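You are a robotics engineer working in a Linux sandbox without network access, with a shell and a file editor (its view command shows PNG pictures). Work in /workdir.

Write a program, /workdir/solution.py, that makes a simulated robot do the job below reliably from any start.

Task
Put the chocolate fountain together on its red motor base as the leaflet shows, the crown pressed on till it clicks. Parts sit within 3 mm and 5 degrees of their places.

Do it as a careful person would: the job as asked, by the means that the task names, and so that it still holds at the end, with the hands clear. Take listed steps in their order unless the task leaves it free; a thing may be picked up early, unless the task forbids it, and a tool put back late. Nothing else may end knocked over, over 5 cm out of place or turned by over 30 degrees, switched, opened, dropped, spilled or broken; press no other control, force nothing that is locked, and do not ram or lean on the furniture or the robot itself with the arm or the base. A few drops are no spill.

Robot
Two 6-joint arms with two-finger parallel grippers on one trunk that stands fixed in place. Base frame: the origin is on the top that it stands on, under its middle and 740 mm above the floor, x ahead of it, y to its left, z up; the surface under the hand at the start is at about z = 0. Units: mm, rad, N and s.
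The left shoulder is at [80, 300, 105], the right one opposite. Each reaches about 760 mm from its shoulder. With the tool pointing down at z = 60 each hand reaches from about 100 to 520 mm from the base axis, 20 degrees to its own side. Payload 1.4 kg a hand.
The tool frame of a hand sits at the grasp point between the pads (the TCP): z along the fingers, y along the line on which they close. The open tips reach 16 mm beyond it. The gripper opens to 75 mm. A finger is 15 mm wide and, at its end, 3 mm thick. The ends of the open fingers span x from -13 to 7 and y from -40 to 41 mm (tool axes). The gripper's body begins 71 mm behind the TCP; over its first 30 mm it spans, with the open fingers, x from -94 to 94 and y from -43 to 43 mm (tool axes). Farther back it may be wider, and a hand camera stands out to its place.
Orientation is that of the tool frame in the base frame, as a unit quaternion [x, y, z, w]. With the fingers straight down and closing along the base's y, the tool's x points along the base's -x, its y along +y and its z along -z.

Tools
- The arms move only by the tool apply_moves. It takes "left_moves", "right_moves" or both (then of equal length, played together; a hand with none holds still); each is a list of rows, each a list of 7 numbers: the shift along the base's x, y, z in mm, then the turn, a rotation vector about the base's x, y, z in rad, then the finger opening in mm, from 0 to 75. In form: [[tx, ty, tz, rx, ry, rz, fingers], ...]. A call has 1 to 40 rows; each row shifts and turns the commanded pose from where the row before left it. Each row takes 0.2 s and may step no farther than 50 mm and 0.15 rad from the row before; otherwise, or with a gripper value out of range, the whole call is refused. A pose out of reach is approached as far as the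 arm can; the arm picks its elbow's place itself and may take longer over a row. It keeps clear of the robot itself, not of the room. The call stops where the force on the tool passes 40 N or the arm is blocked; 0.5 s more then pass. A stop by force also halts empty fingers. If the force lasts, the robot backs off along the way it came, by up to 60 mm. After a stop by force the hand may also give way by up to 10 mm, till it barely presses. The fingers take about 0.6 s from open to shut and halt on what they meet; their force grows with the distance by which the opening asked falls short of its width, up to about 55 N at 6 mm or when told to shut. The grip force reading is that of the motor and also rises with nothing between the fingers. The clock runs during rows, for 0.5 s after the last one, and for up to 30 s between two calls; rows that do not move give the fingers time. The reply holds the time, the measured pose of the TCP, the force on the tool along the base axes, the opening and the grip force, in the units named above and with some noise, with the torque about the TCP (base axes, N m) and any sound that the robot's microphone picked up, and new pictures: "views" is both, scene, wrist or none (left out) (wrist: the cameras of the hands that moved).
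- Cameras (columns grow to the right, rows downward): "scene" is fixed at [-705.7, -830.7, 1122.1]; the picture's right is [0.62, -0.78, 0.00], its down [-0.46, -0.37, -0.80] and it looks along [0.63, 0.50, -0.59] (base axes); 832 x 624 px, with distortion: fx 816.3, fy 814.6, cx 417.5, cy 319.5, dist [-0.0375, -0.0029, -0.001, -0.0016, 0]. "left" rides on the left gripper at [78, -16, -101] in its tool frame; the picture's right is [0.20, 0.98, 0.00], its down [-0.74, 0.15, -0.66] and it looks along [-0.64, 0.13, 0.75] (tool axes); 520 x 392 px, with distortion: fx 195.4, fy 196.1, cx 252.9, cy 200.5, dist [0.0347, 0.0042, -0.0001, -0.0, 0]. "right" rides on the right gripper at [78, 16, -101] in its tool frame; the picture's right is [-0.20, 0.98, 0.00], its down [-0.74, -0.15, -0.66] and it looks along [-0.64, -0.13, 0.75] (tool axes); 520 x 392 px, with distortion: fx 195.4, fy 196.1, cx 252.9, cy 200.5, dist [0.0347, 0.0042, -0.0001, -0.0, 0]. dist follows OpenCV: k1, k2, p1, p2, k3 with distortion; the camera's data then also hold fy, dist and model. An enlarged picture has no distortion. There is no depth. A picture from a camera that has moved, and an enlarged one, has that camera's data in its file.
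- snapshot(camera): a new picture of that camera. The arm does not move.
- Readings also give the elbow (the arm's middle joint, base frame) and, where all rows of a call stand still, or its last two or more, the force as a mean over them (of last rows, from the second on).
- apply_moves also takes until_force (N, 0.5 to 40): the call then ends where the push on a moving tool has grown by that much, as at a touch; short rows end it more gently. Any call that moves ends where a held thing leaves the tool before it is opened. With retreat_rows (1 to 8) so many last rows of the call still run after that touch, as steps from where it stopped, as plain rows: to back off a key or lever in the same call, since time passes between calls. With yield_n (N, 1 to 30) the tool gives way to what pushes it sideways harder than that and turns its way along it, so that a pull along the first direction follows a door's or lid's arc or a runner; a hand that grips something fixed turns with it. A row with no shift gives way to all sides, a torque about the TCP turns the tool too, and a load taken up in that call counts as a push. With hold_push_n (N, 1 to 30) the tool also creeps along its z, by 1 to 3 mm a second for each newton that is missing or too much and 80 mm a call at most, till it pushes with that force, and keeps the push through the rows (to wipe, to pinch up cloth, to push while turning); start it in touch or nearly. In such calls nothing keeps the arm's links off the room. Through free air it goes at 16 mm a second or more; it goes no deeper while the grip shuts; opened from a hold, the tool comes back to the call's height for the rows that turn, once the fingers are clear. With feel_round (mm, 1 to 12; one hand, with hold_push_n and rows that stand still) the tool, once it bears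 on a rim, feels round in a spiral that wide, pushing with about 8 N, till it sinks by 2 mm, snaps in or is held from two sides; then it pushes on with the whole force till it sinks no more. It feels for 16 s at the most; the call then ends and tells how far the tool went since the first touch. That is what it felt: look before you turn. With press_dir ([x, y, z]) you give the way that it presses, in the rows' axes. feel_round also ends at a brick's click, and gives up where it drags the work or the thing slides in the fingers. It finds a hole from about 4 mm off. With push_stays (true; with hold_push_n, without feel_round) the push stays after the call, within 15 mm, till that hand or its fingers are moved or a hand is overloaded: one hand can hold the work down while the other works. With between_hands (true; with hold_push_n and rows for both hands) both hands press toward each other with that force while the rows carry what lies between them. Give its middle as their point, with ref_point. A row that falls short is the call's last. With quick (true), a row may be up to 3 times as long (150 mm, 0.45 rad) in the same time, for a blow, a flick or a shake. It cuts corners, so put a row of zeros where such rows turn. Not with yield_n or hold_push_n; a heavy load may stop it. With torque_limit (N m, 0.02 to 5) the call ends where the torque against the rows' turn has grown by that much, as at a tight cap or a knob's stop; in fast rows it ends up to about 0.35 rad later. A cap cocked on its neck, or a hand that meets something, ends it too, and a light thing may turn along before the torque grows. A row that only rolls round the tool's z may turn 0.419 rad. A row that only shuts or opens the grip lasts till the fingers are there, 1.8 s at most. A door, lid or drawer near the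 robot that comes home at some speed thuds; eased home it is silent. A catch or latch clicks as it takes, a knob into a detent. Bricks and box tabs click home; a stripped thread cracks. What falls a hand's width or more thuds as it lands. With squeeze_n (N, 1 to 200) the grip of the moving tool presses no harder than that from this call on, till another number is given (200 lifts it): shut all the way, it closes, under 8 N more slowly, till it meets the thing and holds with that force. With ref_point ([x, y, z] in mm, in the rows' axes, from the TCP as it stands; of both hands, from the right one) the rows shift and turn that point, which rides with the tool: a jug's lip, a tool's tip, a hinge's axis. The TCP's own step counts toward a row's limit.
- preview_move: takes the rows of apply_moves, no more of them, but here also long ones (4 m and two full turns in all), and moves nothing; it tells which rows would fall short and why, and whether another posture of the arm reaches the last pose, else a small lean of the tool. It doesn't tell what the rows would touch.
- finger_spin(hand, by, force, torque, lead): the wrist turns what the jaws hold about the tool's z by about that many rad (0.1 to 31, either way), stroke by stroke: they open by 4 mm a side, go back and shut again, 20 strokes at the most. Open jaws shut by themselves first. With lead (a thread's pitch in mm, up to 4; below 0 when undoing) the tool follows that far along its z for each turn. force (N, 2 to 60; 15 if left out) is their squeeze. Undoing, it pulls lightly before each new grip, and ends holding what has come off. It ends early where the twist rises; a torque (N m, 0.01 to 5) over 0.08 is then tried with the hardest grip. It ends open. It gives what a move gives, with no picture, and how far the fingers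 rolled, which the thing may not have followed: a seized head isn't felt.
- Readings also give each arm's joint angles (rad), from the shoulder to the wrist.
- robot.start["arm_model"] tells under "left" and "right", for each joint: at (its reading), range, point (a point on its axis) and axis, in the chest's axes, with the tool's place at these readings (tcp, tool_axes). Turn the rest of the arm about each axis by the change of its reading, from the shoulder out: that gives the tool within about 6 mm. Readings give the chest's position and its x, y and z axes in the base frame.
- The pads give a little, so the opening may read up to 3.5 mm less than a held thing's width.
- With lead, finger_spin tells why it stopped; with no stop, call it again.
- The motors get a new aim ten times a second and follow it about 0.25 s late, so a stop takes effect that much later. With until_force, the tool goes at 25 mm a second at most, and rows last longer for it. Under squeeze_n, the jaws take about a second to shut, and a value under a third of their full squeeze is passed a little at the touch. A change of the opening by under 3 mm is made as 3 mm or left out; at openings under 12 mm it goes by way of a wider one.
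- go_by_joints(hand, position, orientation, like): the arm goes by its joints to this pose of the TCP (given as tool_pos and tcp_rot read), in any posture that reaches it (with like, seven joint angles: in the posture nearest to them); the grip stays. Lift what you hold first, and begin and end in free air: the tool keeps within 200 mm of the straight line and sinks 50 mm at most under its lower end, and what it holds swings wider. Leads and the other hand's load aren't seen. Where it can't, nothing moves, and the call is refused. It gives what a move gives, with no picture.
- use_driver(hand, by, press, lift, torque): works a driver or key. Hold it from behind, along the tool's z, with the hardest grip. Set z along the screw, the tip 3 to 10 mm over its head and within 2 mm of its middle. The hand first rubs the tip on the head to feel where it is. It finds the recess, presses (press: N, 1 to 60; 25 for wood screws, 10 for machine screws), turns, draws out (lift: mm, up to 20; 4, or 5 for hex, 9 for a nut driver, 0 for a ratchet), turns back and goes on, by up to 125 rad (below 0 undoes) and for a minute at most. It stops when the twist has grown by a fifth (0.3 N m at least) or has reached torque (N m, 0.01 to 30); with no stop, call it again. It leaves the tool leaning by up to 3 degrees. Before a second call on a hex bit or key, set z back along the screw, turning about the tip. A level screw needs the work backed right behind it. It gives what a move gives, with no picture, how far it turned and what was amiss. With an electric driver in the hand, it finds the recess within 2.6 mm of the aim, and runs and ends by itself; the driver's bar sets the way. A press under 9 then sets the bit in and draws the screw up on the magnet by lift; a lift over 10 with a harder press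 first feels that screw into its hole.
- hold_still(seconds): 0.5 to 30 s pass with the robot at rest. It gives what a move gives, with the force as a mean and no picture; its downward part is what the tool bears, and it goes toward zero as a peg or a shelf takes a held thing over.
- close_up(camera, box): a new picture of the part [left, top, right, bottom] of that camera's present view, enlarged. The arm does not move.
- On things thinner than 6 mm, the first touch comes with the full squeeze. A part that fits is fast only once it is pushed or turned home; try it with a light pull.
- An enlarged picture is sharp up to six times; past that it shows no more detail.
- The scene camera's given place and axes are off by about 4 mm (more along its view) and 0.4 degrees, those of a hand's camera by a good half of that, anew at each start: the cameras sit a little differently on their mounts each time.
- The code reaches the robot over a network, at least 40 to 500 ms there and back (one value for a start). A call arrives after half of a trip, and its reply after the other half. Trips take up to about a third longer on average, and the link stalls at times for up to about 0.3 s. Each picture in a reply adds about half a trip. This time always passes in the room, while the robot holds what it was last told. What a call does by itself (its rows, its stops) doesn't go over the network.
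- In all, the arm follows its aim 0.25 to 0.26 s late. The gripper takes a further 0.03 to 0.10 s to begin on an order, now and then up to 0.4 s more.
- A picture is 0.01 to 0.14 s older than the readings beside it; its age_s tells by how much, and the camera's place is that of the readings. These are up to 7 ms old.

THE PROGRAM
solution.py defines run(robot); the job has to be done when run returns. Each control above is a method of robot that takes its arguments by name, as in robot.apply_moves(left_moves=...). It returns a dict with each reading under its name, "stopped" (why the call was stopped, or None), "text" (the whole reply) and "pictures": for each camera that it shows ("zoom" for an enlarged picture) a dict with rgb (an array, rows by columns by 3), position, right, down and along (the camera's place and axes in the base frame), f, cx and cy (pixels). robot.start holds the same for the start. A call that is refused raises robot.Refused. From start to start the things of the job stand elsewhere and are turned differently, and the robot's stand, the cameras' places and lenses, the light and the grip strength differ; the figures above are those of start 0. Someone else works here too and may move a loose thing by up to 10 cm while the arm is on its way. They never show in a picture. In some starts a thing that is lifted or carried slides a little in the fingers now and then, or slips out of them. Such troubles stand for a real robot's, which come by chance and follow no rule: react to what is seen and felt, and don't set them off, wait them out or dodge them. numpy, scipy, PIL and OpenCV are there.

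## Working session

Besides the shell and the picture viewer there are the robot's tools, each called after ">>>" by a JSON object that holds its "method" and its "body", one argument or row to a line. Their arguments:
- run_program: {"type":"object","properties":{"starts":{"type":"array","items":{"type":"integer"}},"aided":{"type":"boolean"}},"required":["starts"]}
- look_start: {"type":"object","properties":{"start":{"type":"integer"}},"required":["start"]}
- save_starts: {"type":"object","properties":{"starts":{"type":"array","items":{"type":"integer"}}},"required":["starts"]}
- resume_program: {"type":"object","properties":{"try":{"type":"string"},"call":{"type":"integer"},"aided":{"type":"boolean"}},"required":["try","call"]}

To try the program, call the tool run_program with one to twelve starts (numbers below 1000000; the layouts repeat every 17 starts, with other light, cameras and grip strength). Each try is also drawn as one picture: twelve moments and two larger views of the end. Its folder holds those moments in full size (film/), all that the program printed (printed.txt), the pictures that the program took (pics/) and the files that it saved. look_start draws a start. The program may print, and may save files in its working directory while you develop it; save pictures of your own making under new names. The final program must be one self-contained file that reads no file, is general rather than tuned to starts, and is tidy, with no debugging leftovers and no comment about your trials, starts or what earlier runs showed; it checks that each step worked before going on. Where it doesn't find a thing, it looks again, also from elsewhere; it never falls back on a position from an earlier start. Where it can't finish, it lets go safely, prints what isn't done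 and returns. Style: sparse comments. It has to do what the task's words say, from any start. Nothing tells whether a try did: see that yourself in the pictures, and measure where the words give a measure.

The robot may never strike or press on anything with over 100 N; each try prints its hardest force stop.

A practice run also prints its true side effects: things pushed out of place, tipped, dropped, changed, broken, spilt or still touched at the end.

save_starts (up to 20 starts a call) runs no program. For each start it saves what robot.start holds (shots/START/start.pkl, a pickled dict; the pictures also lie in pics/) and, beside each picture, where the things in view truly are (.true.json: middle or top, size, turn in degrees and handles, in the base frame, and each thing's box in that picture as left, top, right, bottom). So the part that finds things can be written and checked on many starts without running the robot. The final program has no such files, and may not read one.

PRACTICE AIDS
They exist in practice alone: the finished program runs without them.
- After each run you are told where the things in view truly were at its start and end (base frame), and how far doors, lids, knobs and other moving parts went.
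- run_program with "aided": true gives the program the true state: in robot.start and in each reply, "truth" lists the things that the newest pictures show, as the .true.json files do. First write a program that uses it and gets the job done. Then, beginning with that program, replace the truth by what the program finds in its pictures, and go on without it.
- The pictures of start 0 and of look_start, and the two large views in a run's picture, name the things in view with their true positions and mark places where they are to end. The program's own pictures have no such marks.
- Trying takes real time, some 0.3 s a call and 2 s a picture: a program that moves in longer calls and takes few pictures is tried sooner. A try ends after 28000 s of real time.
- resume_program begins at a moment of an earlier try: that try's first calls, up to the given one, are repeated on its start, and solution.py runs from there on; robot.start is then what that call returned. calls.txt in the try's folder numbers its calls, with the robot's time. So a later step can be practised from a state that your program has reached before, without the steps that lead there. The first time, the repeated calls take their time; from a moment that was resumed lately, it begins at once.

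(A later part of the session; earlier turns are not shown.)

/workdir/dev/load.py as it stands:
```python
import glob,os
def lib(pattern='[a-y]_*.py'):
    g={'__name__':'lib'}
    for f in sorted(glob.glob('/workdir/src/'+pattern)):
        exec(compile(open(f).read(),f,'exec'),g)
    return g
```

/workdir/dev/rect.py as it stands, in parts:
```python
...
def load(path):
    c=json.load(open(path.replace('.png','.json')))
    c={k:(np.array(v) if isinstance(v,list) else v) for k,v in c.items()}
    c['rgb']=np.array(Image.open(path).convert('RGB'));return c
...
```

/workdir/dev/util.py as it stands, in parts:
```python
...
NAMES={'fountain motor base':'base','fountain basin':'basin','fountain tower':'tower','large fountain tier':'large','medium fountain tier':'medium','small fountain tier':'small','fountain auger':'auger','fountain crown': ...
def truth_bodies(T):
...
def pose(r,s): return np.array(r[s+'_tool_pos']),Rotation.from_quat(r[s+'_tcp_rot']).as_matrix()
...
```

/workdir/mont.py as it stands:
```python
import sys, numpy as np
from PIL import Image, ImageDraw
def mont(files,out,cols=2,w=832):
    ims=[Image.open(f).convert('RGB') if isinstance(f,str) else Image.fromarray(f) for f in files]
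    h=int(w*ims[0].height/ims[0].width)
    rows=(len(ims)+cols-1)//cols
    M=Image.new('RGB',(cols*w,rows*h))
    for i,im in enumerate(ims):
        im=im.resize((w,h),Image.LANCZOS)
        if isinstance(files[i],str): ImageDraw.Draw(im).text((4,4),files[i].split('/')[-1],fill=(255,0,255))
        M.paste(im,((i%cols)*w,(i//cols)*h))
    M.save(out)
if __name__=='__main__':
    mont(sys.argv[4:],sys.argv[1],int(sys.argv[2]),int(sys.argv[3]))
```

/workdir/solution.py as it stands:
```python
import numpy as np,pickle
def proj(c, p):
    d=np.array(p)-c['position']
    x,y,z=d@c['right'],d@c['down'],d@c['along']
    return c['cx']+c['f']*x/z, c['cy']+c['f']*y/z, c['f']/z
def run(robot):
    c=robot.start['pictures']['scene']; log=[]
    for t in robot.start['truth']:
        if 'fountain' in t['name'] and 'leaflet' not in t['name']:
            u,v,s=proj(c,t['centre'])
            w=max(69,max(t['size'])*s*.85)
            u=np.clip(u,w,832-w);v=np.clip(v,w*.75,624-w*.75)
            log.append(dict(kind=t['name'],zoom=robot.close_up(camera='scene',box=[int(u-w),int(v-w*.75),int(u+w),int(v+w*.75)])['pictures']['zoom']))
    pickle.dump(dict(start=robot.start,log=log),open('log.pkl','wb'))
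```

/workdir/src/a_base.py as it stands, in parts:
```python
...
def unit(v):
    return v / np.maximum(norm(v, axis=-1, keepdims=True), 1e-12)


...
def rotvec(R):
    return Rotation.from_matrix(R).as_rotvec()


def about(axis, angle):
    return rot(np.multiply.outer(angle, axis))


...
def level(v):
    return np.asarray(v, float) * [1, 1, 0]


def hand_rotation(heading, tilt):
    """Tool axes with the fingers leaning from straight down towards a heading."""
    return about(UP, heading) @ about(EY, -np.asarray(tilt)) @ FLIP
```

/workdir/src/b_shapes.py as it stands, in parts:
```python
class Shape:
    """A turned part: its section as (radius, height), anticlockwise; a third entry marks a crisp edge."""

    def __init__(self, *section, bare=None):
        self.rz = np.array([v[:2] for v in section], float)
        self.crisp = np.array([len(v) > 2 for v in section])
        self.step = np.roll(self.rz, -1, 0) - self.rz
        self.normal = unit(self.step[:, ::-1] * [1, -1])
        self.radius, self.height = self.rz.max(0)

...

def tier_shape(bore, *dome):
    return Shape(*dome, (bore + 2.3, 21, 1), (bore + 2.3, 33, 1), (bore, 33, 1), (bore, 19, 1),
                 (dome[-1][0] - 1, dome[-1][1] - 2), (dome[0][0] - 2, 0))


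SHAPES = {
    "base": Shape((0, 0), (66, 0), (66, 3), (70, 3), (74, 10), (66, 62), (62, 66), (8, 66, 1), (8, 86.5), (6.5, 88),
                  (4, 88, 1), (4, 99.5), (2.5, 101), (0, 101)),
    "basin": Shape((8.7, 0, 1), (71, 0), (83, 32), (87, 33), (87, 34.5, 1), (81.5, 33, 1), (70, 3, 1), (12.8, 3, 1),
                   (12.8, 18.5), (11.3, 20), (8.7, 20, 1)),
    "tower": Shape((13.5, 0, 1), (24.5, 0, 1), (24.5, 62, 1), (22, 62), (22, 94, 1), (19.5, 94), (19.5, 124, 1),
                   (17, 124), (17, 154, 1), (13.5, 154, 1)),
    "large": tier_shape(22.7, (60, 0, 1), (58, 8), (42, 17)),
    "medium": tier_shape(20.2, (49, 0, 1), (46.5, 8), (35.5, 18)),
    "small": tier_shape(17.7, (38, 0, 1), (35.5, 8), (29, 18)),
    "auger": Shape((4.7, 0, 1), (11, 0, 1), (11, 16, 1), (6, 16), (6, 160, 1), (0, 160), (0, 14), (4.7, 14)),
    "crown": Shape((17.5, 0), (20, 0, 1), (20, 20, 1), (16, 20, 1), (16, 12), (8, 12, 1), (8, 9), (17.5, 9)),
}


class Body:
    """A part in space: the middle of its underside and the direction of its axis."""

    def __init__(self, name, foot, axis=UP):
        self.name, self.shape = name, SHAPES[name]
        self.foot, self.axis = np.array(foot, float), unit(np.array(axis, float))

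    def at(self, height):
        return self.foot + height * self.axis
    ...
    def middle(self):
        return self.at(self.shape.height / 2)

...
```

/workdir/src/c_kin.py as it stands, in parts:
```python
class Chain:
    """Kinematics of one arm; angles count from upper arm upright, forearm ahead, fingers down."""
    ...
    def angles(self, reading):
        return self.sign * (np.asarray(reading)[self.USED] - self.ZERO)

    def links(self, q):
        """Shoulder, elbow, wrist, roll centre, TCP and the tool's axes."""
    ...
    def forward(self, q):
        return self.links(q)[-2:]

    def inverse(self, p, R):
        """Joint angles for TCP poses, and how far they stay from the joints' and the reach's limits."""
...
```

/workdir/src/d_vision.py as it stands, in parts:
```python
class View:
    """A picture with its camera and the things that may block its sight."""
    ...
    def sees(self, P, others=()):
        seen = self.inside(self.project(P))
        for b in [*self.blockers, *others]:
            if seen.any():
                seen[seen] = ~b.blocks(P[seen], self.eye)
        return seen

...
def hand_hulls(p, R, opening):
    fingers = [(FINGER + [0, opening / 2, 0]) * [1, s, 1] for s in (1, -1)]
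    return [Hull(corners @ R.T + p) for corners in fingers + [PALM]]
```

View /workdir/pics/a.png

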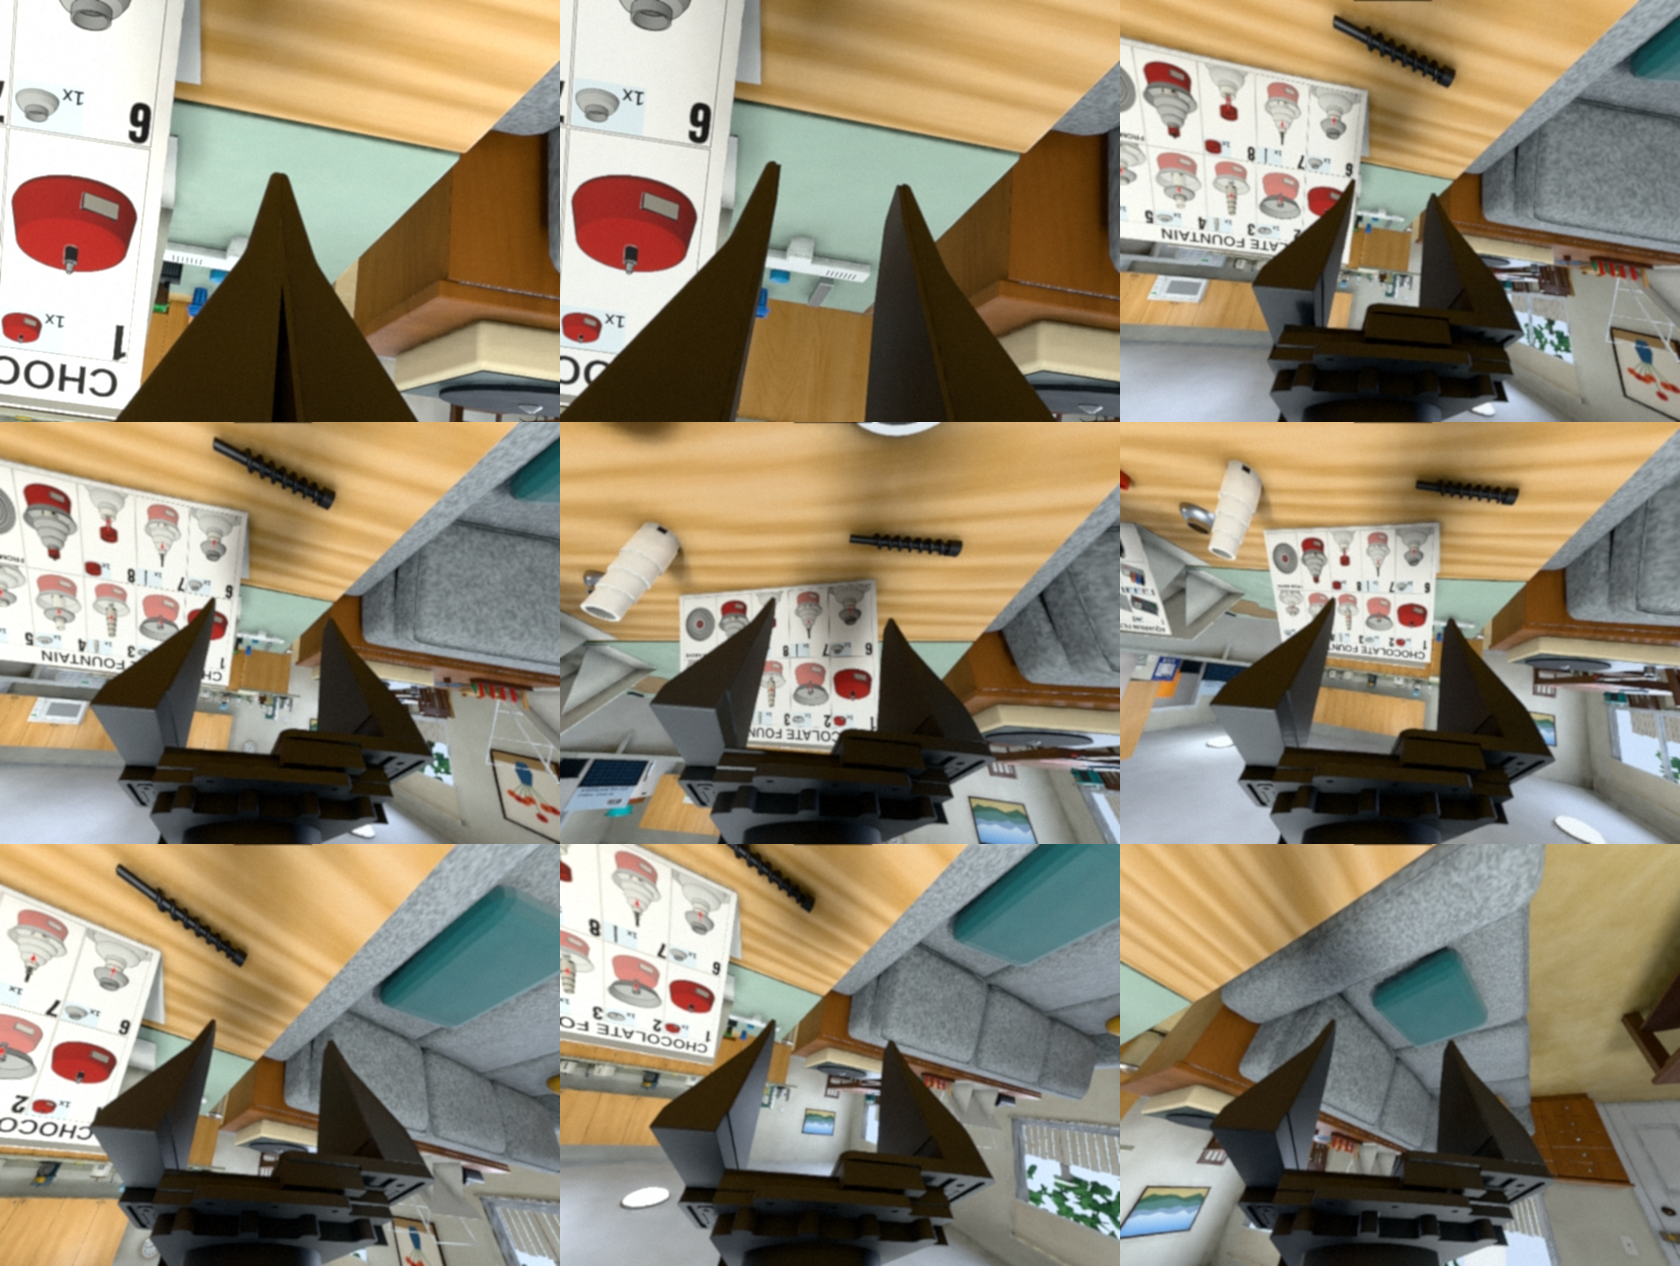

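```bash
cd /workdir; python - <<'E'
s=open('src/b_shapes.py').read()
a=s.index('def tier_shape'); b=s.index('class Body')
s=s[:a]+'''def tier_shape(bore, *dome):
    return Shape(*dome, (bore + 2.5, 21.1, 1), (bore + 2.5, 33.05, 1), (bore, 33.05, 1), (bore, 18.55, 1),
                 (dome[-1][0] - 1, dome[-1][1] - 2), (dome[0][0] - 2, 0))


SHAPES = {
    "base": Shape((0, 0), (66, 0), (66, 3.2), (70, 3.2), (74, 11.5), (66, 62), (61.4, 66), (7.9, 66, 1), (7.9, 86.5),
                  (6.7, 88), (4, 88, 1), (4, 99.8), (2.6, 101), (0, 101)),
    "basin": Shape((8.6, 0, 1), (62, 0), (70.8, 5.2), (83.3, 32.5), (87, 35.4), (87, 36.1, 1), (81.4, 34.6, 1),
                   (70.5, 8.3, 1), (12.8, 2.1, 1), (12.8, 18.1, 1), (11.8, 19.1, 1), (8.6, 19.1, 1)),
    "tower": Shape((13.3, 0, 1), (24.5, 0, 1), (24.5, 61.7, 1), (22, 61.7), (22, 93.7, 1), (19.5, 93.7),
                   (19.5, 123.75, 1), (17, 123.75), (17, 154, 1), (13.3, 154, 1)),
    "large": tier_shape(22.5, (60, 0, 1), (58, 8.15, 1), (42, 17)),
    "medium": tier_shape(20, (49, 0, 1), (47.6, 6.2), (36.6, 17.6)),
    "small": tier_shape(17.5, (38, 0, 1), (36, 7.5), (29.8, 17.3)),
    "auger": Shape((5.2, 0, 1), (11.35, 0, 1), (11.35, 16, 1), (6, 16), (6, 160, 1), (0, 160), (0, 14), (5.2, 14)),
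    "crown": Shape((17.5, 0), (20, 0, 1), (20, 19.8, 1), (16.1, 19.8, 1), (16.1, 12.2), (8.1, 12.2, 1), (8.1, 9.6),
                   (17.5, 9.6)),
}


'''+s[b:]
s=s.replace(', bare=None','')
open('src/b_shapes.py','w').write(s)
E
cat > dev/err1.py <<'E'
from util import *
import glob
out=[]
for f in sorted(glob.glob('/workdir/runs/006_start*/log.pkl')):
    D=pickle.load(open(f,'rb'));B=truth_bodies(D['start']['truth'])
    for e in D['log']:
        if 'pic' not in e or e['kind']=='fingers': continue
        s=e['side'];ch=Chain(D['start']['arm_model'][s]);q=ch.angles(e['r'][s+'_joint angles'])
        p,R=pose(e['r'],s)
        if e['kind']=='survey':
            v=View(e['pic'],hand_hulls(p,R,75));names=[n for n in B if v.sees(B[n].middle[None])[0] and norm(B[n].middle-v.eye)<420 and n!='auger']
        else:
            v=View(e['zoom'],hand_hulls(p,R,75));names=[NAMES[e['kind']]]
        for n in names:
            m=fit(v,[B[n]],[9,9,9,.06,.06,.06],pivot=p)
            out.append(dict(run=f[-16:-8],s=s,q=q,p=p,R=R,n=n,kind=e['kind'],tw=m.twist,info=m.info,score=m.score,truth=B[n].foot,taxis=B[n].axis,foot=m.bodies[0].foot,axis=m.bodies[0].axis,model=D['start']['arm_model'][s]))
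            print(f[-16:-8],s,n,e['kind']=='survey',q,m.twist[:3],np.degrees(m.twist[3:]),round(m.score,2))
pickle.dump(out,open('err1.pkl','wb'))
E
cd dev; python err1.py > err1.txt; grep -c . err1.txt; grep start3 err1.txt
```

```text
80
6_start3 left base True [-0.9  -0.16 -0.03 -0.18 -0.    0.  ] [  3.79 -14.67   3.54] [-0.42 -1.4   1.08] 0.75
6_start3 left base True [-0.9  -0.42 -0.05 -0.2   0.01  0.  ] [  8.09 -14.2    2.16] [-1.78 -0.89  1.8 ] 0.78
6_start3 left base False [-1.03 -0.03 -0.03 -0.4  -0.21 -0.4 ] [  1.25 -13.72   5.26] [-1.39 -1.37 -0.03] 0.77
6_start3 left base False [-1.1   0.06 -0.   -0.39  0.13  0.39] [  3.54 -12.24   4.39] [-1.76 -1.23 -0.  ] 0.73
6_start3 left large False [-1.32  0.52 -0.46 -0.53 -0.19 -0.38] [ -3.69 -13.13  11.27] [-2.62 -1.06 -0.  ] 0.81
6_start3 left large False [-1.37  0.66 -0.55 -0.44  0.13  0.39] [ -3.81 -13.57  10.02] [-2.75 -1.31  0.01] 0.81
6_start3 left auger False [ 0.02  0.13  0.08 -0.69 -0.2  -0.39] [ 7.12 -1.09 -2.35] [ 1.41 -2.64  1.32] 0.66
6_start3 left auger False [-0.04  0.26  0.06 -0.66  0.13  0.39] [ 8.7   0.76 -4.04] [ 2.81 -2.41  1.53] 0.59
6_start3 right small True [-0.3   0.01 -0.19 -0.19  0.01  0.01] [ 3.35  0.73 -4.04] [ 1.35  1.53 -0.52] 0.75
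6_start3 right crown True [-0.3   0.01 -0.19 -0.19  0.01  0.01] [ 0.25  1.85 -5.41] [1.01 0.87 0.26] 0.82
6_start3 right crown True [-0.31 -0.43 -0.05 -0.21  0.01  0.01] [-1.24  1.19 -2.5 ] [1.38 1.36 0.41] 0.86
6_start3 right tower True [ 0.29  0.03 -0.2  -0.18  0.01  0.01] [-0.48 -5.48 -2.99] [ 1.03  2.07 -0.84] 0.77
6_start3 right small True [ 0.29  0.03 -0.2  -0.18  0.01  0.01] [ 0.77 -3.08 -4.61] [ 0.54  2.25 -1.04] 0.68
6_start3 right crown True [ 0.29  0.03 -0.2  -0.18  0.01  0.01] [-1.7  -3.01 -5.66] [ 0.41  1.75 -1.03] 0.82
6_start3 right tower True [ 0.29 -0.43 -0.05 -0.21  0.01  0.01] [-2.38 -5.02 -6.81] [ 1.28  1.98 -1.17] 0.67
6_start3 right base True [ 0.89 -0.17 -0.03 -0.18 -0.01  0.  ] [ 3.33 -5.73 -1.75] [-1.01  2.41 -0.94] 0.88
6_start3 right tower True [ 0.89 -0.17 -0.03 -0.18 -0.01  0.  ] [-0.89 -5.13 -3.6 ] [-0.34  1.89 -2.53] 0.72
6_start3 right base True [ 0.9  -0.43 -0.04 -0.21  0.01 -0.  ] [ 3.99 -3.14 -3.93] [-1.12  2.77 -1.65] 0.89
6_start3 right tower True [ 0.9  -0.43 -0.04 -0.21  0.01 -0.  ] [-0.13 -4.45 -6.21] [-0.03  2.2  -2.51] 0.73
6_start3 right base False [ 1.17  0.04 -0.09 -0.42 -0.2  -0.4 ] [  7.42 -10.1   -2.08] [-0.39  2.59 -0.03] 0.9
6_start3 right base False [ 1.1   0.14 -0.1  -0.38  0.13  0.39] [ 5.29 -9.86 -0.53] [-0.54  2.86  0.01] 0.88
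6_start3 right medium False [-0.14 -0.41  0.53 -0.57 -0.21 -0.42] [ 2.3  -0.63 -3.73] [1.52 1.81 0.  ] 0.81
6_start3 right medium False [-0.24 -0.28  0.57 -0.61  0.13  0.4 ] [ 2.01  0.82 -2.38] [ 2.01  2.02 -0.01] 0.84
6_start3 right small False [ 0.04  0.4  -0.29 -0.58 -0.2  -0.39] [ 1.91 -1.02 -3.84] [ 0.99  1.71 -0.01] 0.85
6_start3 right small False [-0.01  0.53 -0.35 -0.52  0.13  0.39] [ 1.44 -1.69 -2.04] [ 1.53  2.07 -0.01] 0.9
6_start3 right crown False [-0.13  0.03  0.21 -0.71 -0.2  -0.4 ] [ 2.3  -0.95 -3.6 ] [1.51 1.93 0.  ] 0.69
6_start3 right crown False [-0.19  0.16  0.21 -0.7   0.13  0.39] [ 1.56 -0.68 -2.19] [ 1.91  2.29 -0.01] 0.7
```

```bash
cd /workdir/dev; cat > err2.py <<'E'
from util import *
from scipy.optimize import least_squares
O=[o for o in pickle.load(open('err1.pkl','rb')) if o['score']>.6 and o['n']!='auger']
keys=sorted({(o['run'],o['s']) for o in O})
def grav(ch,q):
    S,E,W,C,P,R=ch.links(q); d=np.array([np.cos(q[0]),np.sin(q[0]),0]);y=np.cross(UP,d)
    G=C+R@[0,0,80]
    M=[((S+E)/2,1.2),((E+W)/2,1.),((W+C)/2,.8),(G,.9)]
    ax5=about(UP,q[0])@about(EY,q[1:4].sum())@EX
    t=[0]
    for j,(pt,a) in enumerate(((S,y),(E,y),(W,y),(C,ax5))):
        t.append(sum(np.cross(c-pt,-UP*9.81*m)@a for c,m in M[j:])/1000)
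    return np.array(t+[0])
for mode in ('off','off+cam','off+cam+sag','off+cam+sagind'):
    def res(x,show=False):
        out=[]
        for o in O:
            k=keys.index((o['run'],o['s']));ch=Chain(o['model']);v=x[k*16:k*16+16]
            g=grav(ch,o['q']);dq=v[:6].copy()
            if 'sag' in mode: dq[1:5]+=x[-4:]*g[1:5]
            if 'ind' in mode: dq[1:5]+=v[12:16]*g[1:5]
            p0,R0=ch.forward(o['q']);p1,R1=ch.forward(o['q']+dq)
            lf=o['R'].T@(o['foot']-o['p']);la=o['R'].T@o['axis']
            if 'cam' in mode:
                c=np.array([78,0,-101]);Rc=rot(v[9:12]);lf=Rc@(lf-c)+c+v[6:9];la=Rc@la
            tf=o['truth'].copy(); tf[2]=.9 if o['n']=='basin' else 0
            r=np.r_[p1+R1@lf-tf,(R1@la-UP)[:2]*150];out.append(r*(1 if o['kind']!='survey' else .6))
            if show: print(o['run'],o['s'],o['n'],o['kind']=='survey',r)
        pr=[x[k*16:k*16+16]/np.r_[[.05]*6,[1.5]*3,[.003]*3,[.002]*4] for k in range(len(keys))]
        return np.concatenate(out+pr+[x[-4:]/.05])
    s=least_squares(res,np.zeros(16*len(keys)+4),loss='soft_l1',x_scale='jac')
    r=s.fun[:5*len(O)].reshape(-1,5);print(mode,len(O),np.sqrt((r**2).mean(0)),'sag',s.x[-4:]*1000)
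    if 'sag' in mode:
      for k,key in enumerate(keys): v=s.x[k*16:k*16+16];print(key,np.degrees(v[:6]),v[6:9],np.degrees(v[9:12]),v[12:]*1000)
res(s.x,True)
E
python err2.py | cut -c1-170 | head -60
```

```text
off 68 [2.98 5.05 3.03 0.94 1.22] sag [0. 0. 0. 0.]
off+cam 68 [2.63 5.06 1.79 0.95 1.01] sag [0. 0. 0. 0.]
off+cam+sag 68 [2.69 4.97 1.58 0.93 1.  ] sag [  1.73   4.14   5.74 -22.27]
('6_start3', 'left') [ 1.09 -0.05 -1.76  2.06 -0.68 -0.88] [ 4.52 -0.6  -0.6 ] [ 0.08 -0.04  0.02] [ 0. -0. -0. -0.]
('6_start3', 'right') [ 0.5  -1.99  0.24 -2.38 -0.73  1.41] [ 1.38  1.6  -2.75] [-0.07  0.05 -0.04] [-0. -0.  0. -0.]
('6_start7', 'left') [ 0.41  1.15 -2.06  1.33  2.62 -7.18] [0.34 0.5  0.42] [-0.01  0.07 -0.  ] [-0. -0.  0. -0.]
('6_start7', 'right') [ 0.82 -2.34 -0.16 -2.82 -0.14 -1.48] [ 6.4  -0.05  0.2 ] [-0.06 -0.18  0.01] [ 0. -0. -0. -0.]
('_start14', 'left') [-0.19 -1.63  0.91  2.55  2.24 -4.73] [-11.19  -1.24   0.07] [-0.05 -0.22  0.03] [-0.  0. -0. -0.]
('_start14', 'right') [-0.63 -0.62 -1.07  2.28 -0.13  1.05] [-2.63 -0.74  1.15] [-0.04  0.73  0.01] [ 0. -0. -0.  0.]
off+cam+sagind 68 [2.63 4.96 1.39 1.04 0.87] sag [  1.39   2.9    7.72 -12.44]
('6_start3', 'left') [ 1.07 -1.47 -0.22  1.51 -0.69 -0.88] [ 2.58 -0.5  -0.44] [0.08 0.03 0.02] [ 1.81 -0.27  0.86  0.11]
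('6_start3', 'right') [ 0.5  -1.97  0.78 -2.51 -0.73  1.43] [ 1.08  1.58 -3.22] [-0.07  0.   -0.04] [ 0.3   0.02 -1.02  0.1 ]
('6_start7', 'left') [ 0.39  1.36 -1.58  1.29  2.62 -7.15] [0.13 0.59 0.51] [-0.02  0.05 -0.01] [-0.75 -0.09 -0.06  0.03]
('6_start7', 'right') [ 0.72 -3.98  1.58 -3.25  0.   -1.27] [ 2.66 -0.07  0.9 ] [-0.04 -0.05  0.01] [ 2.09 -0.39  0.2  -0.05]
('_start14', 'left') [-0.15 -0.43  0.06  2.94  2.17 -4.8 ] [-9.78 -1.42  0.06] [-0.08 -0.52  0.04] [-0.83  1.41  0.03 -0.36]
('_start14', 'right') [-0.65  2.22 -2.16  3.2  -0.24  0.89] [-0.31 -0.4   0.48] [-0.02  0.21  0.01] [-2.73 -0.44 -0.04  0.14]
_start14 left tower True [-2.02 -1.78 -1.27 -1.18  0.89]
_start14 left medium True [-0.03 -2.38 -3.15  1.2   1.4 ]
_start14 left tower True [-0.99  9.02 -2.44  0.76  0.64]
_start14 left basin False [-4.29 13.08  0.78 -0.09 -0.95]
_start14 left basin False [-14.86  20.72  -1.16   1.84  -1.81]
_start14 left tower False [-0.3   0.34  0.9   0.94  0.67]
_start14 left large False [-5.71 -7.23  1.61  0.37  1.82]
_start14 left medium False [-1.06  1.21 -1.53  0.91  0.58]
_start14 left small False [-0.33 -3.72  0.73  0.48  0.99]
_start14 right small True [ 1.06 -6.59 -4.53  1.95  2.3 ]
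_start14 right large True [ 0.48  4.66  0.74  1.41 -0.15]
_start14 right small True [ 2.72  2.35 -3.28  0.31  3.15]
_start14 right large False [-2.82  7.37  4.16  0.2  -0.81]
_start14 right large False [-4.22  9.7   2.13  0.58 -0.99]
_start14 right medium False [ 0.11 -0.1   2.33 -1.29 -1.33]
_start14 right small False [-0.69 -2.95 -0.09 -0.38  0.79]
_start14 right small False [-0.61  0.09 -1.08  0.25  0.37]
_start14 right crown False [-1.74 -5.16 -0.39 -0.85  0.2 ]
_start14 right crown False [-0.55 -2.95 -1.31 -1.2   0.1 ]
6_start3 left base True [-0.55 -0.29  0.54 -0.17 -1.69]
6_start3 left base True [ 3.41 -4.84 -1.3   0.24  1.63]
6_start3 left base False [-0.7  -0.18 -0.14 -0.03 -0.46]
6_start3 left base False [ 0.11  0.99  0.25  0.51 -0.25]
6_start3 left large False [ 0.48 -0.54  0.72  0.22 -0.15]
6_start3 left large False [-0.25  0.06 -0.18 -0.67 -0.73]
6_start3 right small True [ 2.57  3.59 -1.57 -0.25  0.98]
6_start3 right crown True [ 3.02  2.16 -2.21 -1.97  1.84]
6_start3 right crown True [-1.43  2.48  2.22 -1.18  1.89]
6_start3 right tower True [-1.53 -1.49  1.71 -0.54 -1.42]
6_start3 right small True [ 1.55 -0.3  -1.24 -0.11 -0.15]
6_start3 right crown True [ 1.79 -1.76 -1.67 -1.4   0.17]
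6_start3 right tower True [-0.48 -3.09  0.54 -2.01 -1.39]
6_start3 right base True [ 0.92 -6.28  0.79  0.29  0.32]
6_start3 right tower True [ 0.25 -6.1   0.46 -1.02 -1.54]
6_start3 right base True [ 2.   -5.68 -0.54  0.56  0.42]
6_start3 right tower True [ 0.61 -6.09 -0.65 -0.9  -2.49]
6_start3 right base False [ 1.87 -7.87  1.25  2.08 -0.99]
6_start3 right base False [ 2.   -6.82  2.41  2.48 -2.11]
6_start3 right medium False [ 1.63  0.61 -2.44  0.54  0.08]
6_start3 right medium False [ 1.74  1.36 -1.1  -0.06 -1.08]
6_start3 right small False [ 0.76  1.43 -0.65  0.9   0.81]
6_start3 right small False [ 1.32  0.52  0.56  0.84 -1.  ]
6_start3 right crown False [ 0.03  1.09 -0.56  1.72  0.28]
6_start3 right crown False [ 0.38  1.23  0.26  1.52 -1.15]
```

```bash
cd /workdir/dev; cat > err3.py <<'E'
from util import *
from scipy.optimize import least_squares
O=[o for o in pickle.load(open('err1.pkl','rb')) if o['score']>.6 and o['n']!='auger']
keys=sorted({(o['run'],o['s']) for o in O})
def grav(ch,q):
    S,E,W,C,P,R=ch.links(q); d=np.array([np.cos(q[0]),np.sin(q[0]),0]);y=np.cross(UP,d)
    G=C+R@[0,0,80]
    M=[((S+E)/2,1.2),((E+W)/2,1.),((W+C)/2,.8),(G,.9)]
    ax5=about(UP,q[0])@about(EY,q[1:4].sum())@EX
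    t=[0]
    for j,(pt,a) in enumerate(((S,y),(E,y),(W,y),(C,ax5))):
        t.append(sum(np.cross(c-pt,-UP*9.81*m)@a for c,m in M[j:])/1000)
    return np.array(t+[0])
for o in O: o['ch']=Chain(o['model']);o['g']=grav(o['ch'],o['q'])
sig=dict(off=[.05]*6,cam=[1.5]*3+[.003]*3,sag=[.004]*4,shift=[8]*3,tilt=[.02]*2,gain=[.03]*6)
def solve(mode,key,show=False):
    OO=[o for o in O if (o['run'],o['s'])==key]
    S=np.concatenate([sig[m] for m in mode]);idx=np.cumsum([0]+[len(sig[m]) for m in mode])
    def res(x,show=False):
        v={m:np.zeros(len(sig[m])) for m in sig};v.update({m:(x*S)[idx[i]:idx[i+1]] for i,m in enumerate(mode)})
        out=[]
        for o in OO:
            ch=o['ch'];dq=v['off']+v['gain']*o['q'];dq[1:5]+=v['sag']*o['g'][1:5]
            p1,R1=ch.forward(o['q']+dq);Rb=rot(np.r_[v['tilt'],0]);p1=Rb@(p1-ch.foot)+ch.foot+v['shift'];R1=Rb@R1
            lf=o['R'].T@(o['foot']-o['p']);la=o['R'].T@o['axis']
            c=np.array([78,0,-101]);Rc=rot(v['cam'][3:]);lf=Rc@(lf-c)+c+v['cam'][:3];la=Rc@la
            tf=o['truth'].copy(); tf[2]=.9 if o['n']=='basin' else 0
            r=np.r_[p1+R1@lf-tf,(R1@la-UP)[:2]*150];out.append(r*(1 if o['kind']!='survey' else .6))
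            if show: print('   ',o['n'],o['kind']=='survey',o['q'],r)
        if show: print(key,{m:v[m]*(1 if m in('shift','cam') else 57.3) for m in mode})
        return np.concatenate(out+[x])
    s=least_squares(res,np.zeros(len(S)),loss='soft_l1')
    if show: res(s.x,True)
    return s.fun[:5*len(OO)].reshape(-1,5),s.cost
if __name__=='__main__':
  for mode in (['off','cam'],['off','cam','shift'],['off','cam','tilt'],['off','cam','gain'],['off','cam','shift','tilt'],['off','cam','shift','tilt','sag'],['off','cam','shift','tilt','sag','gain']):
    R=[solve(mode,k) for k in keys];r=np.vstack([a for a,b in R]);print(mode,np.sqrt((r**2).mean(0)),np.array([b for a,b in R]))
E
python err3.py | cut -c1-220
```

```text
['off', 'cam'] [2.63 5.06 1.79 0.95 1.01] [ 22.14  71.32   9.25 146.13  95.24  57.53]
['off', 'cam', 'shift'] [0.67 0.71 1.37 0.89 0.82] [11.98 24.51  8.17 28.11 24.74 23.21]
['off', 'cam', 'tilt'] [2.6  5.13 1.31 0.81 0.86] [ 17.63  64.53   8.95 138.65  87.45  51.06]
['off', 'cam', 'gain'] [2.06 1.64 1.29 1.09 0.83] [ 9.6  46.61  7.54 69.86 29.36 36.33]
['off', 'cam', 'shift', 'tilt'] [0.63 0.65 0.91 0.64 0.67] [ 8.82 19.54  8.14 21.09 13.46 14.33]
['off', 'cam', 'shift', 'tilt', 'sag'] [0.61 0.6  0.79 0.62 0.55] [ 7.06 18.7   7.96 18.32 12.5   9.37]
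['off', 'cam', 'shift', 'tilt', 'sag', 'gain'] [0.61 0.57 0.73 0.57 0.53] [ 6.42 17.52  7.14 17.43 10.55  8.37]
```

```bash
cd /workdir/dev; python - <<'E' | cut -c1-330
from err3 import *
for k in keys: solve(['off','cam','shift','tilt','sag'],k,True)
E
```

```text
    base True [-0.9  -0.16 -0.03 -0.18 -0.    0.  ] [-0.64  0.55  0.51  0.01 -1.68]
    base True [-0.9  -0.42 -0.05 -0.2   0.01  0.  ] [ 1.67 -3.28 -1.61  0.56  1.46]
    base False [-1.03 -0.03 -0.03 -0.4  -0.21 -0.4 ] [-0.67  0.07  0.24 -0.19 -0.38]
    base False [-1.1   0.06 -0.   -0.39  0.13  0.39] [0.5  0.77 0.22 0.72 0.05]
    large False [-1.32  0.52 -0.46 -0.53 -0.19 -0.38] [ 0.12 -0.64  0.62  0.02  0.47]
    large False [-1.37  0.66 -0.55 -0.44  0.13  0.39] [-0.23  0.15 -0.85 -0.43 -0.02]
('6_start3', 'left') {'off': array([ 1.17, -0.34, -1.34,  2.88, -1.15, -0.65]), 'cam': array([ 0.99, -0.59, -0.81,  0.  ,  0.  ,  0.  ]), 'shift': array([ 0.31,  4.8 , -6.21]), 'tilt': array([ 0.24, -0.35]), 'sag': array([ 0.12, -0.01,  0.2 ,  0.03])}
    small True [-0.3   0.01 -0.19 -0.19  0.01  0.01] [ 0.96  0.71 -1.68 -0.27  0.75]
    crown True [-0.3   0.01 -0.19 -0.19  0.01  0.01] [ 1.04 -0.15 -2.44 -1.99  1.62]
    crown True [-0.31 -0.43 -0.05 -0.21  0.01  0.01] [-2.64 -0.11  3.76 -0.79  1.42]
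    tower True [ 0.29  0.03 -0.2  -0.18  0.01  0.01] [-1.44 -0.18  0.79 -0.65 -0.75]
    small True [ 0.29  0.03 -0.2  -0.18  0.01  0.01] [ 0.44  0.44 -1.19 -0.21  0.52]
    crown True [ 0.29  0.03 -0.2  -0.18  0.01  0.01] [ 0.3  -0.44 -1.4  -1.51  0.84]
    tower True [ 0.29 -0.43 -0.05 -0.21  0.01  0.01] [ 0.42 -1.57  1.29 -1.63 -0.68]
    base True [ 0.89 -0.17 -0.03 -0.18 -0.01  0.  ] [-0.08 -0.67 -1.07 -0.19  1.88]
    tower True [ 0.89 -0.17 -0.03 -0.18 -0.01  0.  ] [-1.36 -1.66  0.33 -1.51  0.03]
    base True [ 0.9  -0.43 -0.04 -0.21  0.01 -0.  ] [ 1.53  0.76 -1.1   0.26  2.1 ]
    tower True [ 0.9  -0.43 -0.04 -0.21  0.01 -0.  ] [-0.49 -0.86  0.37 -1.22 -0.79]
    base False [ 1.17  0.04 -0.09 -0.42 -0.2  -0.4 ] [-0.16 -0.06 -0.23  1.13 -0.05]
    base False [ 1.1   0.14 -0.1  -0.38  0.13  0.39] [ 0.05  0.63  0.17  1.17 -0.82]
    medium False [-0.14 -0.41  0.53 -0.57 -0.21 -0.42] [-0.01 -0.2  -0.1   0.46 -0.23]
    medium False [-0.24 -0.28  0.57 -0.61  0.13  0.4 ] [ 0.11  0.34  0.16  0.14 -1.04]
    small False [ 0.04  0.4  -0.29 -0.58 -0.2  -0.39] [ 0.7   0.88 -0.07 -0.23  0.72]
    small False [-0.01  0.53 -0.35 -0.52  0.13  0.39] [ 0.62  0.04  0.23 -0.08 -0.57]
    crown False [-0.13  0.03  0.21 -0.71 -0.2  -0.4 ] [-0.55 -0.27  0.51  1.01  0.07]
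    crown False [-0.19  0.16  0.21 -0.7   0.13  0.39] [-0.55 -0.06  0.25  1.13 -0.93]
('6_start3', 'right') {'off': array([ 0.27,  0.12,  0.92, -2.44, -0.81,  1.37]), 'cam': array([ 0.58,  0.51, -0.1 , -0.  ,  0.  , -0.  ]), 'shift': array([-7.35,  2.43,  2.61]), 'tilt': array([-0.04, -0.58]), 'sag': array([ 0.04, -0.05,  0.03,  0.03])}
    base True [-0.9  -0.15 -0.03 -0.17  0.    0.01] [ 0.83 -4.54 -4.01  1.54 -0.7 ]
    basin True [-0.9  -0.15 -0.03 -0.17  0.    0.01] [-0.28  0.38 -0.17 -0.86  0.43]
    basin False [-0.8  -0.36  0.47 -0.57 -0.21 -0.42] [-0.38  0.55  0.04 -0.47  0.73]
    basin False [-0.9  -0.24  0.51 -0.61  0.13  0.39] [ 0.12  0.01  0.72 -0.11  0.31]
('6_start7', 'left') {'off': array([ 0.28,  0.11,  0.09,  2.1 ,  2.69, -6.96]), 'cam': array([ 0.11,  0.62,  0.19, -0.  ,  0.  , -0.  ]), 'shift': array([ 4.73, -4.94, -0.58]), 'tilt': array([0.18, 0.19]), 'sag': array([-0.1 ,  0.05, -0.01,  0.  ])}
    tower True [-0.31  0.02 -0.2  -0.18  0.01  0.01] [-1.4   0.18 -0.32  0.85 -1.07]
    base True [ 0.29  0.02 -0.19 -0.18  0.01  0.  ] [-1.28  0.36 -0.89  0.98  1.24]
    large True [ 0.29  0.02 -0.19 -0.18  0.01  0.  ] [ 0.1   0.32 -0.55 -0.68  0.47]
    crown True [ 0.29  0.02 -0.19 -0.18  0.01  0.  ] [ 1.53  0.65 -2.97 -1.58  0.52]
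    large True [ 0.3  -0.43 -0.05 -0.21  0.01  0.  ] [-0.33  0.29  0.81 -1.81 -1.53]
    base True [ 0.9  -0.17 -0.03 -0.17  0.    0.  ] [ 1.23 -0.83 -2.29  0.43  1.7 ]
    basin True [ 0.9  -0.17 -0.03 -0.17  0.    0.  ] [-0.01 -1.05 -1.26 -0.48  0.03]
    large True [ 0.9  -0.17 -0.03 -0.17  0.    0.  ] [-0.84 -0.27  1.85 -0.55  0.97]
    base True [ 0.89 -0.42 -0.05 -0.21  0.01  0.  ] [ 2.87  0.33 -0.98 -0.13  0.54]
    base False [ 0.7  -0.02 -0.03 -0.41 -0.2  -0.4 ] [-0.45 -0.34 -0.28  0.99  0.01]
    base False [ 0.64  0.07 -0.02 -0.39  0.13  0.39] [ 0.34  1.01 -0.86  0.77 -0.21]
    basin False [ 1.23  0.36 -0.25 -0.58 -0.19 -0.39] [-0.26  0.27  0.81 -0.63 -0.19]
    basin False [ 1.19  0.49 -0.3  -0.52  0.12  0.38] [ 0.29 -0.49  0.67  0.24 -0.43]
    tower False [-0.36 -0.16 -0.14 -0.16 -0.21 -0.41] [-0.45 -0.31  0.77 -0.28 -0.1 ]
    tower False [-0.45 -0.1  -0.07 -0.16  0.13  0.39] [ 0.67 -0.33  0.56 -0.93 -0.42]
    large False [ 0.16 -0.1   0.28 -0.65 -0.2  -0.4 ] [ 0.35  0.39  0.68 -0.75  0.39]
    large False [ 0.09  0.03  0.3  -0.65  0.13  0.39] [ 0.23  0.95 -0.17 -0.34 -0.68]
    small False [-0.04  0.68 -0.72 -0.43 -0.19 -0.38] [ 0.28 -0.36 -0.72 -0.11  0.13]
    crown False [ 0.42  0.35 -0.18 -0.64 -0.19 -0.38] [-0.58  0.3   1.   -0.02 -0.22]
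    crown False [ 0.38  0.5  -0.25 -0.58  0.13  0.38] [-0.53 -0.85 -0.28  0.93 -0.22]
('6_start7', 'right') {'off': array([-0.2 ,  0.22, -1.39, -2.95,  0.06, -1.28]), 'cam': array([ 0.19,  0.47, -0.11, -0.  ,  0.  , -0.  ]), 'shift': array([-14.32,  -0.22,  -4.19]), 'tilt': array([ 0.16, -0.71]), 'sag': array([0.04, 0.15, 0.09, 0.03])}
    tower True [-0.31  0.03 -0.2  -0.18 -0.   -0.01] [-2.72  0.04  0.6  -1.22 -0.  ]
    medium True [-0.31  0.03 -0.2  -0.18 -0.   -0.01] [ 0.4  -0.63 -2.75  1.16  0.52]
    tower True [ 0.3   0.03 -0.2  -0.18  0.01 -0.01] [-0.79 -0.32 -0.11  0.51  0.94]
    basin False [ 1.09 -0.32  0.45 -0.58 -0.21 -0.42] [ 0.91  0.22 -0.08 -1.   -0.04]
    basin False [ 0.99 -0.2   0.49 -0.62  0.13  0.4 ] [-0.4   0.45 -0.45 -0.18 -0.69]
    tower False [ 0.05  0.37 -0.76 -0.09 -0.2  -0.39] [-0.03  0.79  0.83  1.21 -0.  ]
    large False [-1.18 -0.01  0.34 -0.65  0.13  0.39] [ 0.21  0.05  0.17 -0.24  0.2 ]
    medium False [-0.59  0.52 -0.34 -0.52  0.12  0.39] [-0.6  -0.44 -0.31  0.76 -0.18]
    small False [-0.86  0.79 -0.78 -0.35  0.12  0.38] [ 0.66 -0.63  0.35  0.28 -0.35]
('_start14', 'left') {'off': array([-0.62, -0.33,  0.06,  4.02,  2.27, -4.1 ]), 'cam': array([ 4.54,  0.14, -0.59, -0.  , -0.  ,  0.  ]), 'shift': array([17.62, -4.15,  0.11]), 'tilt': array([ 0.23, -0.77]), 'sag': array([0.05, 0.12, 0.02, 0.01])}
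    small True [ 0.3   0.02 -0.19 -0.19 -0.01 -0.01] [ 0.34  0.53 -0.41  0.32  0.46]
    large True [ 0.9  -0.16 -0.04 -0.17 -0.   -0.01] [-0.7   0.58 -0.21  0.3  -1.12]
    small True [ 0.9  -0.16 -0.04 -0.17 -0.   -0.01] [ 2.39  0.17 -3.29 -0.83  2.17]
    large False [ 1.25 -0.02  0.21 -0.65 -0.2  -0.39] [-0.05 -0.02  0.65 -0.33 -0.31]
    large False [ 1.19  0.11  0.22 -0.67  0.13  0.39] [-0.34  0.24 -0.54  0.38  0.14]
    medium False [ 0.79  0.75 -0.84 -0.38 -0.19 -0.38] [-0.02  0.5   0.09 -0.1  -0.13]
    small False [ 0.66  0.2  -0.02 -0.64 -0.2  -0.39] [ 0.14 -0.95  0.64 -0.72  0.16]
    small False [ 0.6   0.32 -0.04 -0.62  0.13  0.39] [ 0.02 -0.18  0.38  0.54  0.04]
    crown False [ 0.51  0.63 -0.6  -0.5  -0.19 -0.38] [-0.69 -0.11  0.16  0.07 -0.09]
    crown False [ 0.47  0.79 -0.73 -0.4   0.13  0.38] [ 0.34 -0.1  -0.41  0.45 -0.  ]
('_start14', 'right') {'off': array([-0.08, -0.49, -0.5 ,  4.38,  0.82,  0.49]), 'cam': array([ 1.37,  1.01, -0.03,  0.  ,  0.  , -0.  ]), 'shift': array([17.28, -0.59, -5.62]), 'tilt': array([-0.19, -1.34]), 'sag': array([0.11, 0.08, 0.01, 0.02])}
```

```bash
cd /workdir; cat > dev/exp_fric.py <<'E'
import sys,pickle
sys.path.insert(0,'/workdir/dev')
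from load import lib
globals().update({k:v for k,v in lib('[ac]_*.py').items() if k[:2]!='__'})
def proj(c, p):
    d=np.array(p)-c['position']
    x,y,z=d@c['right'],d@c['down'],d@c['along']
    return c['cx']+c['f']*x/z, c['cy']+c['f']*y/z
def run(robot):
    np.set_printoptions(precision=3,suppress=True,linewidth=150)
    S=robot.start; log=[]
    T={t['name']:t for t in S['truth']}
    ch={s:Chain(S['arm_model'][s]) for s in ('left','right')}
    q={s:ch[s].inverse(np.array(S[s+'_tool_pos']),Rotation.from_quat(S[s+'_tcp_rot']).as_matrix())[0] for s in ch}
    def path(s,Q,op=75,**k):
        P,R=ch[s].forward(np.vstack([q[s],Q]));n=len(Q)
        rows=np.c_[np.diff(P,axis=0),rotvec(R[1:]@R[:-1].transpose(0,2,1)),np.full(n,op)]
        for i in range(0,n,40):
            r=robot.apply_moves(**{s+'_moves':rows[i:i+40].tolist()},**k)
            if r['stopped']: print(r['stopped'])
        q[s]=np.array(Q[-1]); return r
    def goq(s,q1):
        n=int(np.abs(q1-q[s]).max()/.06)+3
        return path(s,np.linspace(q[s],q1,n+1)[1:])
    def go(s,p,R):
        q1,m=ch[s].inverse(np.array(p,float),R); assert m>.03
        return goq(s,q1)
    def zoom(cam,c,p,w,W,H):
        u,v=proj(c,p); u=np.clip(u,w,W-w); v=np.clip(v,w*.75,H-w*.75)
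        return robot.close_up(camera=cam,box=[int(u-w),int(v-w*.75),int(u+w),int(v+w*.75)])['pictures']['zoom']
    c=np.array(T['fountain motor base']['centre'])
    s=min(ch,key=lambda s:abs(norm(level(c-ch[s].foot))-380))
    p,R=ch[s].forward(q[s]); go(s,p+[0,0,40],R)
    go(s,ch[s].foot+[300,0,250],hand_rotation(0,.6))
    d=level(c-ch[s].foot);h=np.arctan2(d[1],d[0])
    go(s,level(c)+UP*260,hand_rotation(h,.7))
    r=go(s,level(c)-unit(d)*30+UP*160,hand_rotation(h+.2,.7))
    pic=robot.snapshot(camera=s)['pictures'][s];print(r['text'],{k:v for k,v in pic.items() if k!='rgb'})
    q0=q[s].copy()
    def rec(kind,r,z=False):
        log.append(dict(kind=kind,side=s,cmd=q[s].copy(),r={k:v for k,v in r.items() if k!='pictures'},zoom=zoom(s,pic,c,110,520,392) if z else None))
    rec('start',r,True)
    st=np.r_[np.arange(1,16)*2,30-np.arange(1,31)*2,-30+np.arange(1,31)*2]*1e-3
    for i,a in enumerate(st): rec('stair',path(s,[q0+a]),i%3==2)
    rng=np.random.default_rng(1)
    for i in range(12):
        t=q0+rng.uniform(-.01,.01,6)
        rec('dither',path(s,[t+a*np.array([7,11,15,11,9,10])*1e-3 for a in (1.6,-1.6,1.4,-1.3,1.2,-1.1,1,-.9,.8,-.7,0)]),True)
    for i in range(10):
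        t=q0+rng.uniform(-.04,.04,6)
        rec('jump',path(s,np.linspace(q[s],t,3+1)[1:]));rec('wait',robot.hold_still(seconds=1))
    pickle.dump(dict(start=S,log=log),open('log.pkl','wb'))
E
cp dev/exp_fric.py solution.py
```

```text
(no output)
```

>>> {"method": "run_program", "body": {
  "starts": [0,7],
  "aided": true
}}

```text
start 0: the program crashed; ended at 0 s after 0 calls; force stops 0; side effects: none; picture: runs/008_start0/film.png
truly, at the start (base frame, mm): fountain motor base middle [421.0, 123.0, 51.0], turned 3.0 degrees; fountain basin middle [263.0, 355.0, 19.0], turned 56.0 degrees; fountain tower middle [249.0, 188.0, 77.0], turned 126.0 degrees; large fountain tier middle [222.0, -20.0, 17.0], turned 34.0 degrees; medium fountain tier middle [294.0, -258.0, 17.0], turned 140.0 degrees; small fountain tier middle [371.0, -41.0, 17.0], turned 116.0 degrees; fountain auger middle [477.0, 298.0, 11.0], turned 7.0 degrees; fountain crown middle [577.0, -210.0, 10.0], turned 4.0 degrees; black filter foam middle [425.0, -385.0, 45.0], turned -90.0 degrees; filter grid middle [285.0, -366.0, 50.0], turned -90.0 degrees; filter grid middle [285.0, -411.0, 50.0], turned -90.0 degrees; drip stand middle [285.0, -415.0, 13.0], turned -90.0 degrees; blue filter foam middle [425.0, -475.0, 45.0], turned -90.0 degrees; filter impeller middle [285.0, -459.0, 27.0], turned -90.0 degrees; chocolate fountain leaflet middle [624.0, 145.0, 133.0], turned -91.0 degrees; carbon cartridge middle [425.0, -560.0, 45.0], turned -90.0 degrees
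truly, at the end (base frame, mm): fountain motor base middle [421.0, 123.0, 51.0], turned 3.0 degrees; fountain basin middle [263.0, 355.0, 19.0], turned 56.0 degrees; fountain tower middle [249.0, 188.0, 77.0], turned 126.0 degrees; large fountain tier middle [222.0, -20.0, 17.0], turned 34.0 degrees; medium fountain tier middle [294.0, -258.0, 17.0], turned 140.0 degrees; small fountain tier middle [371.0, -41.0, 17.0], turned 116.0 degrees; fountain auger middle [477.0, 298.0, 11.0], turned 7.0 degrees; fountain crown middle [577.0, -210.0, 10.0], turned 4.0 degrees; black filter foam middle [425.0, -385.0, 45.0], turned -90.0 degrees; filter grid middle [285.0, -366.0, 50.0], turned -90.0 degrees; filter grid middle [285.0, -411.0, 50.0], turned -90.0 degrees; drip stand middle [285.0, -415.0, 13.0], turned -90.0 degrees; blue filter foam middle [425.0, -475.0, 45.0], turned -90.0 degrees; filter impeller middle [285.0, -459.0, 27.0], turned -90.0 degrees; chocolate fountain leaflet middle [624.0, 145.0, 133.0], turned -91.0 degrees; carbon cartridge middle [425.0, -560.0, 45.0], turned -90.0 degrees
Traceback (most recent call last):
  File "solution.py", line 33, in run
    p,R=ch[s].forward(q[s]); go(s,p+[0,0,40],R)
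                             ~~^^^^^^^^^^^^^^^^
  File "solution.py", line 26, in go
    q1,m=ch[s].inverse(np.array(p,float),R); assert m>.03
                                                    ^^^^^
AssertionError

start 7: the program crashed; ended at 0 s after 0 calls; force stops 0; side effects: none; picture: runs/008_start7/film.png
truly, at the start (base frame, mm): fountain motor base middle [320.0, -100.0, 51.0], turned -92.0 degrees; fountain basin middle [220.0, 108.0, 19.0], turned 25.0 degrees; fountain tower middle [302.0, -410.0, 77.0], turned -2.0 degrees; large fountain tier middle [377.0, -266.0, 17.0], turned 7.0 degrees; medium fountain tier middle [216.0, -299.0, 17.0], turned -5.0 degrees; small fountain tier middle [561.0, -336.0, 17.0], turned -58.0 degrees; fountain auger middle [455.0, 131.0, 11.0], turned 1.0 degrees; fountain crown middle [467.0, -135.0, 10.0], turned 13.0 degrees; black filter foam middle [425.0, -585.0, 45.0], turned -90.0 degrees; chocolate fountain leaflet middle [618.0, -23.0, 133.0], turned -87.0 degrees; drip stand middle [285.0, -615.0, 13.0], turned -90.0 degrees; blue filter foam middle [425.0, -675.0, 45.0], turned -90.0 degrees
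truly, at the end (base frame, mm): fountain motor base middle [320.0, -100.0, 51.0], turned -92.0 degrees; fountain basin middle [220.0, 108.0, 19.0], turned 25.0 degrees; fountain tower middle [302.0, -410.0, 77.0], turned -2.0 degrees; large fountain tier middle [377.0, -266.0, 17.0], turned 7.0 degrees; medium fountain tier middle [216.0, -299.0, 17.0], turned -5.0 degrees; small fountain tier middle [561.0, -336.0, 17.0], turned -58.0 degrees; fountain auger middle [455.0, 131.0, 11.0], turned 1.0 degrees; fountain crown middle [467.0, -135.0, 10.0], turned 13.0 degrees; black filter foam middle [425.0, -585.0, 45.0], turned -90.0 degrees; chocolate fountain leaflet middle [618.0, -23.0, 133.0], turned -87.0 degrees; drip stand middle [285.0, -615.0, 13.0], turned -90.0 degrees; blue filter foam middle [425.0, -675.0, 45.0], turned -90.0 degrees
Traceback (most recent call last):
  File "solution.py", line 33, in run
    p,R=ch[s].forward(q[s]); go(s,p+[0,0,40],R)
                             ~~^^^^^^^^^^^^^^^^
  File "solution.py", line 26, in go
    q1,m=ch[s].inverse(np.array(p,float),R); assert m>.03
                                                    ^^^^^
AssertionError
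```

```bash
cd /workdir; sed -i 's/go(s,p+\[0,0,40\],R)/go(s,p+[0,0,60],hand_rotation(0,.25))/; s/;print(r\[.text.\].*$//' dev/exp_fric.py; cp dev/exp_fric.py solution.py
```

```text
(no output)
```

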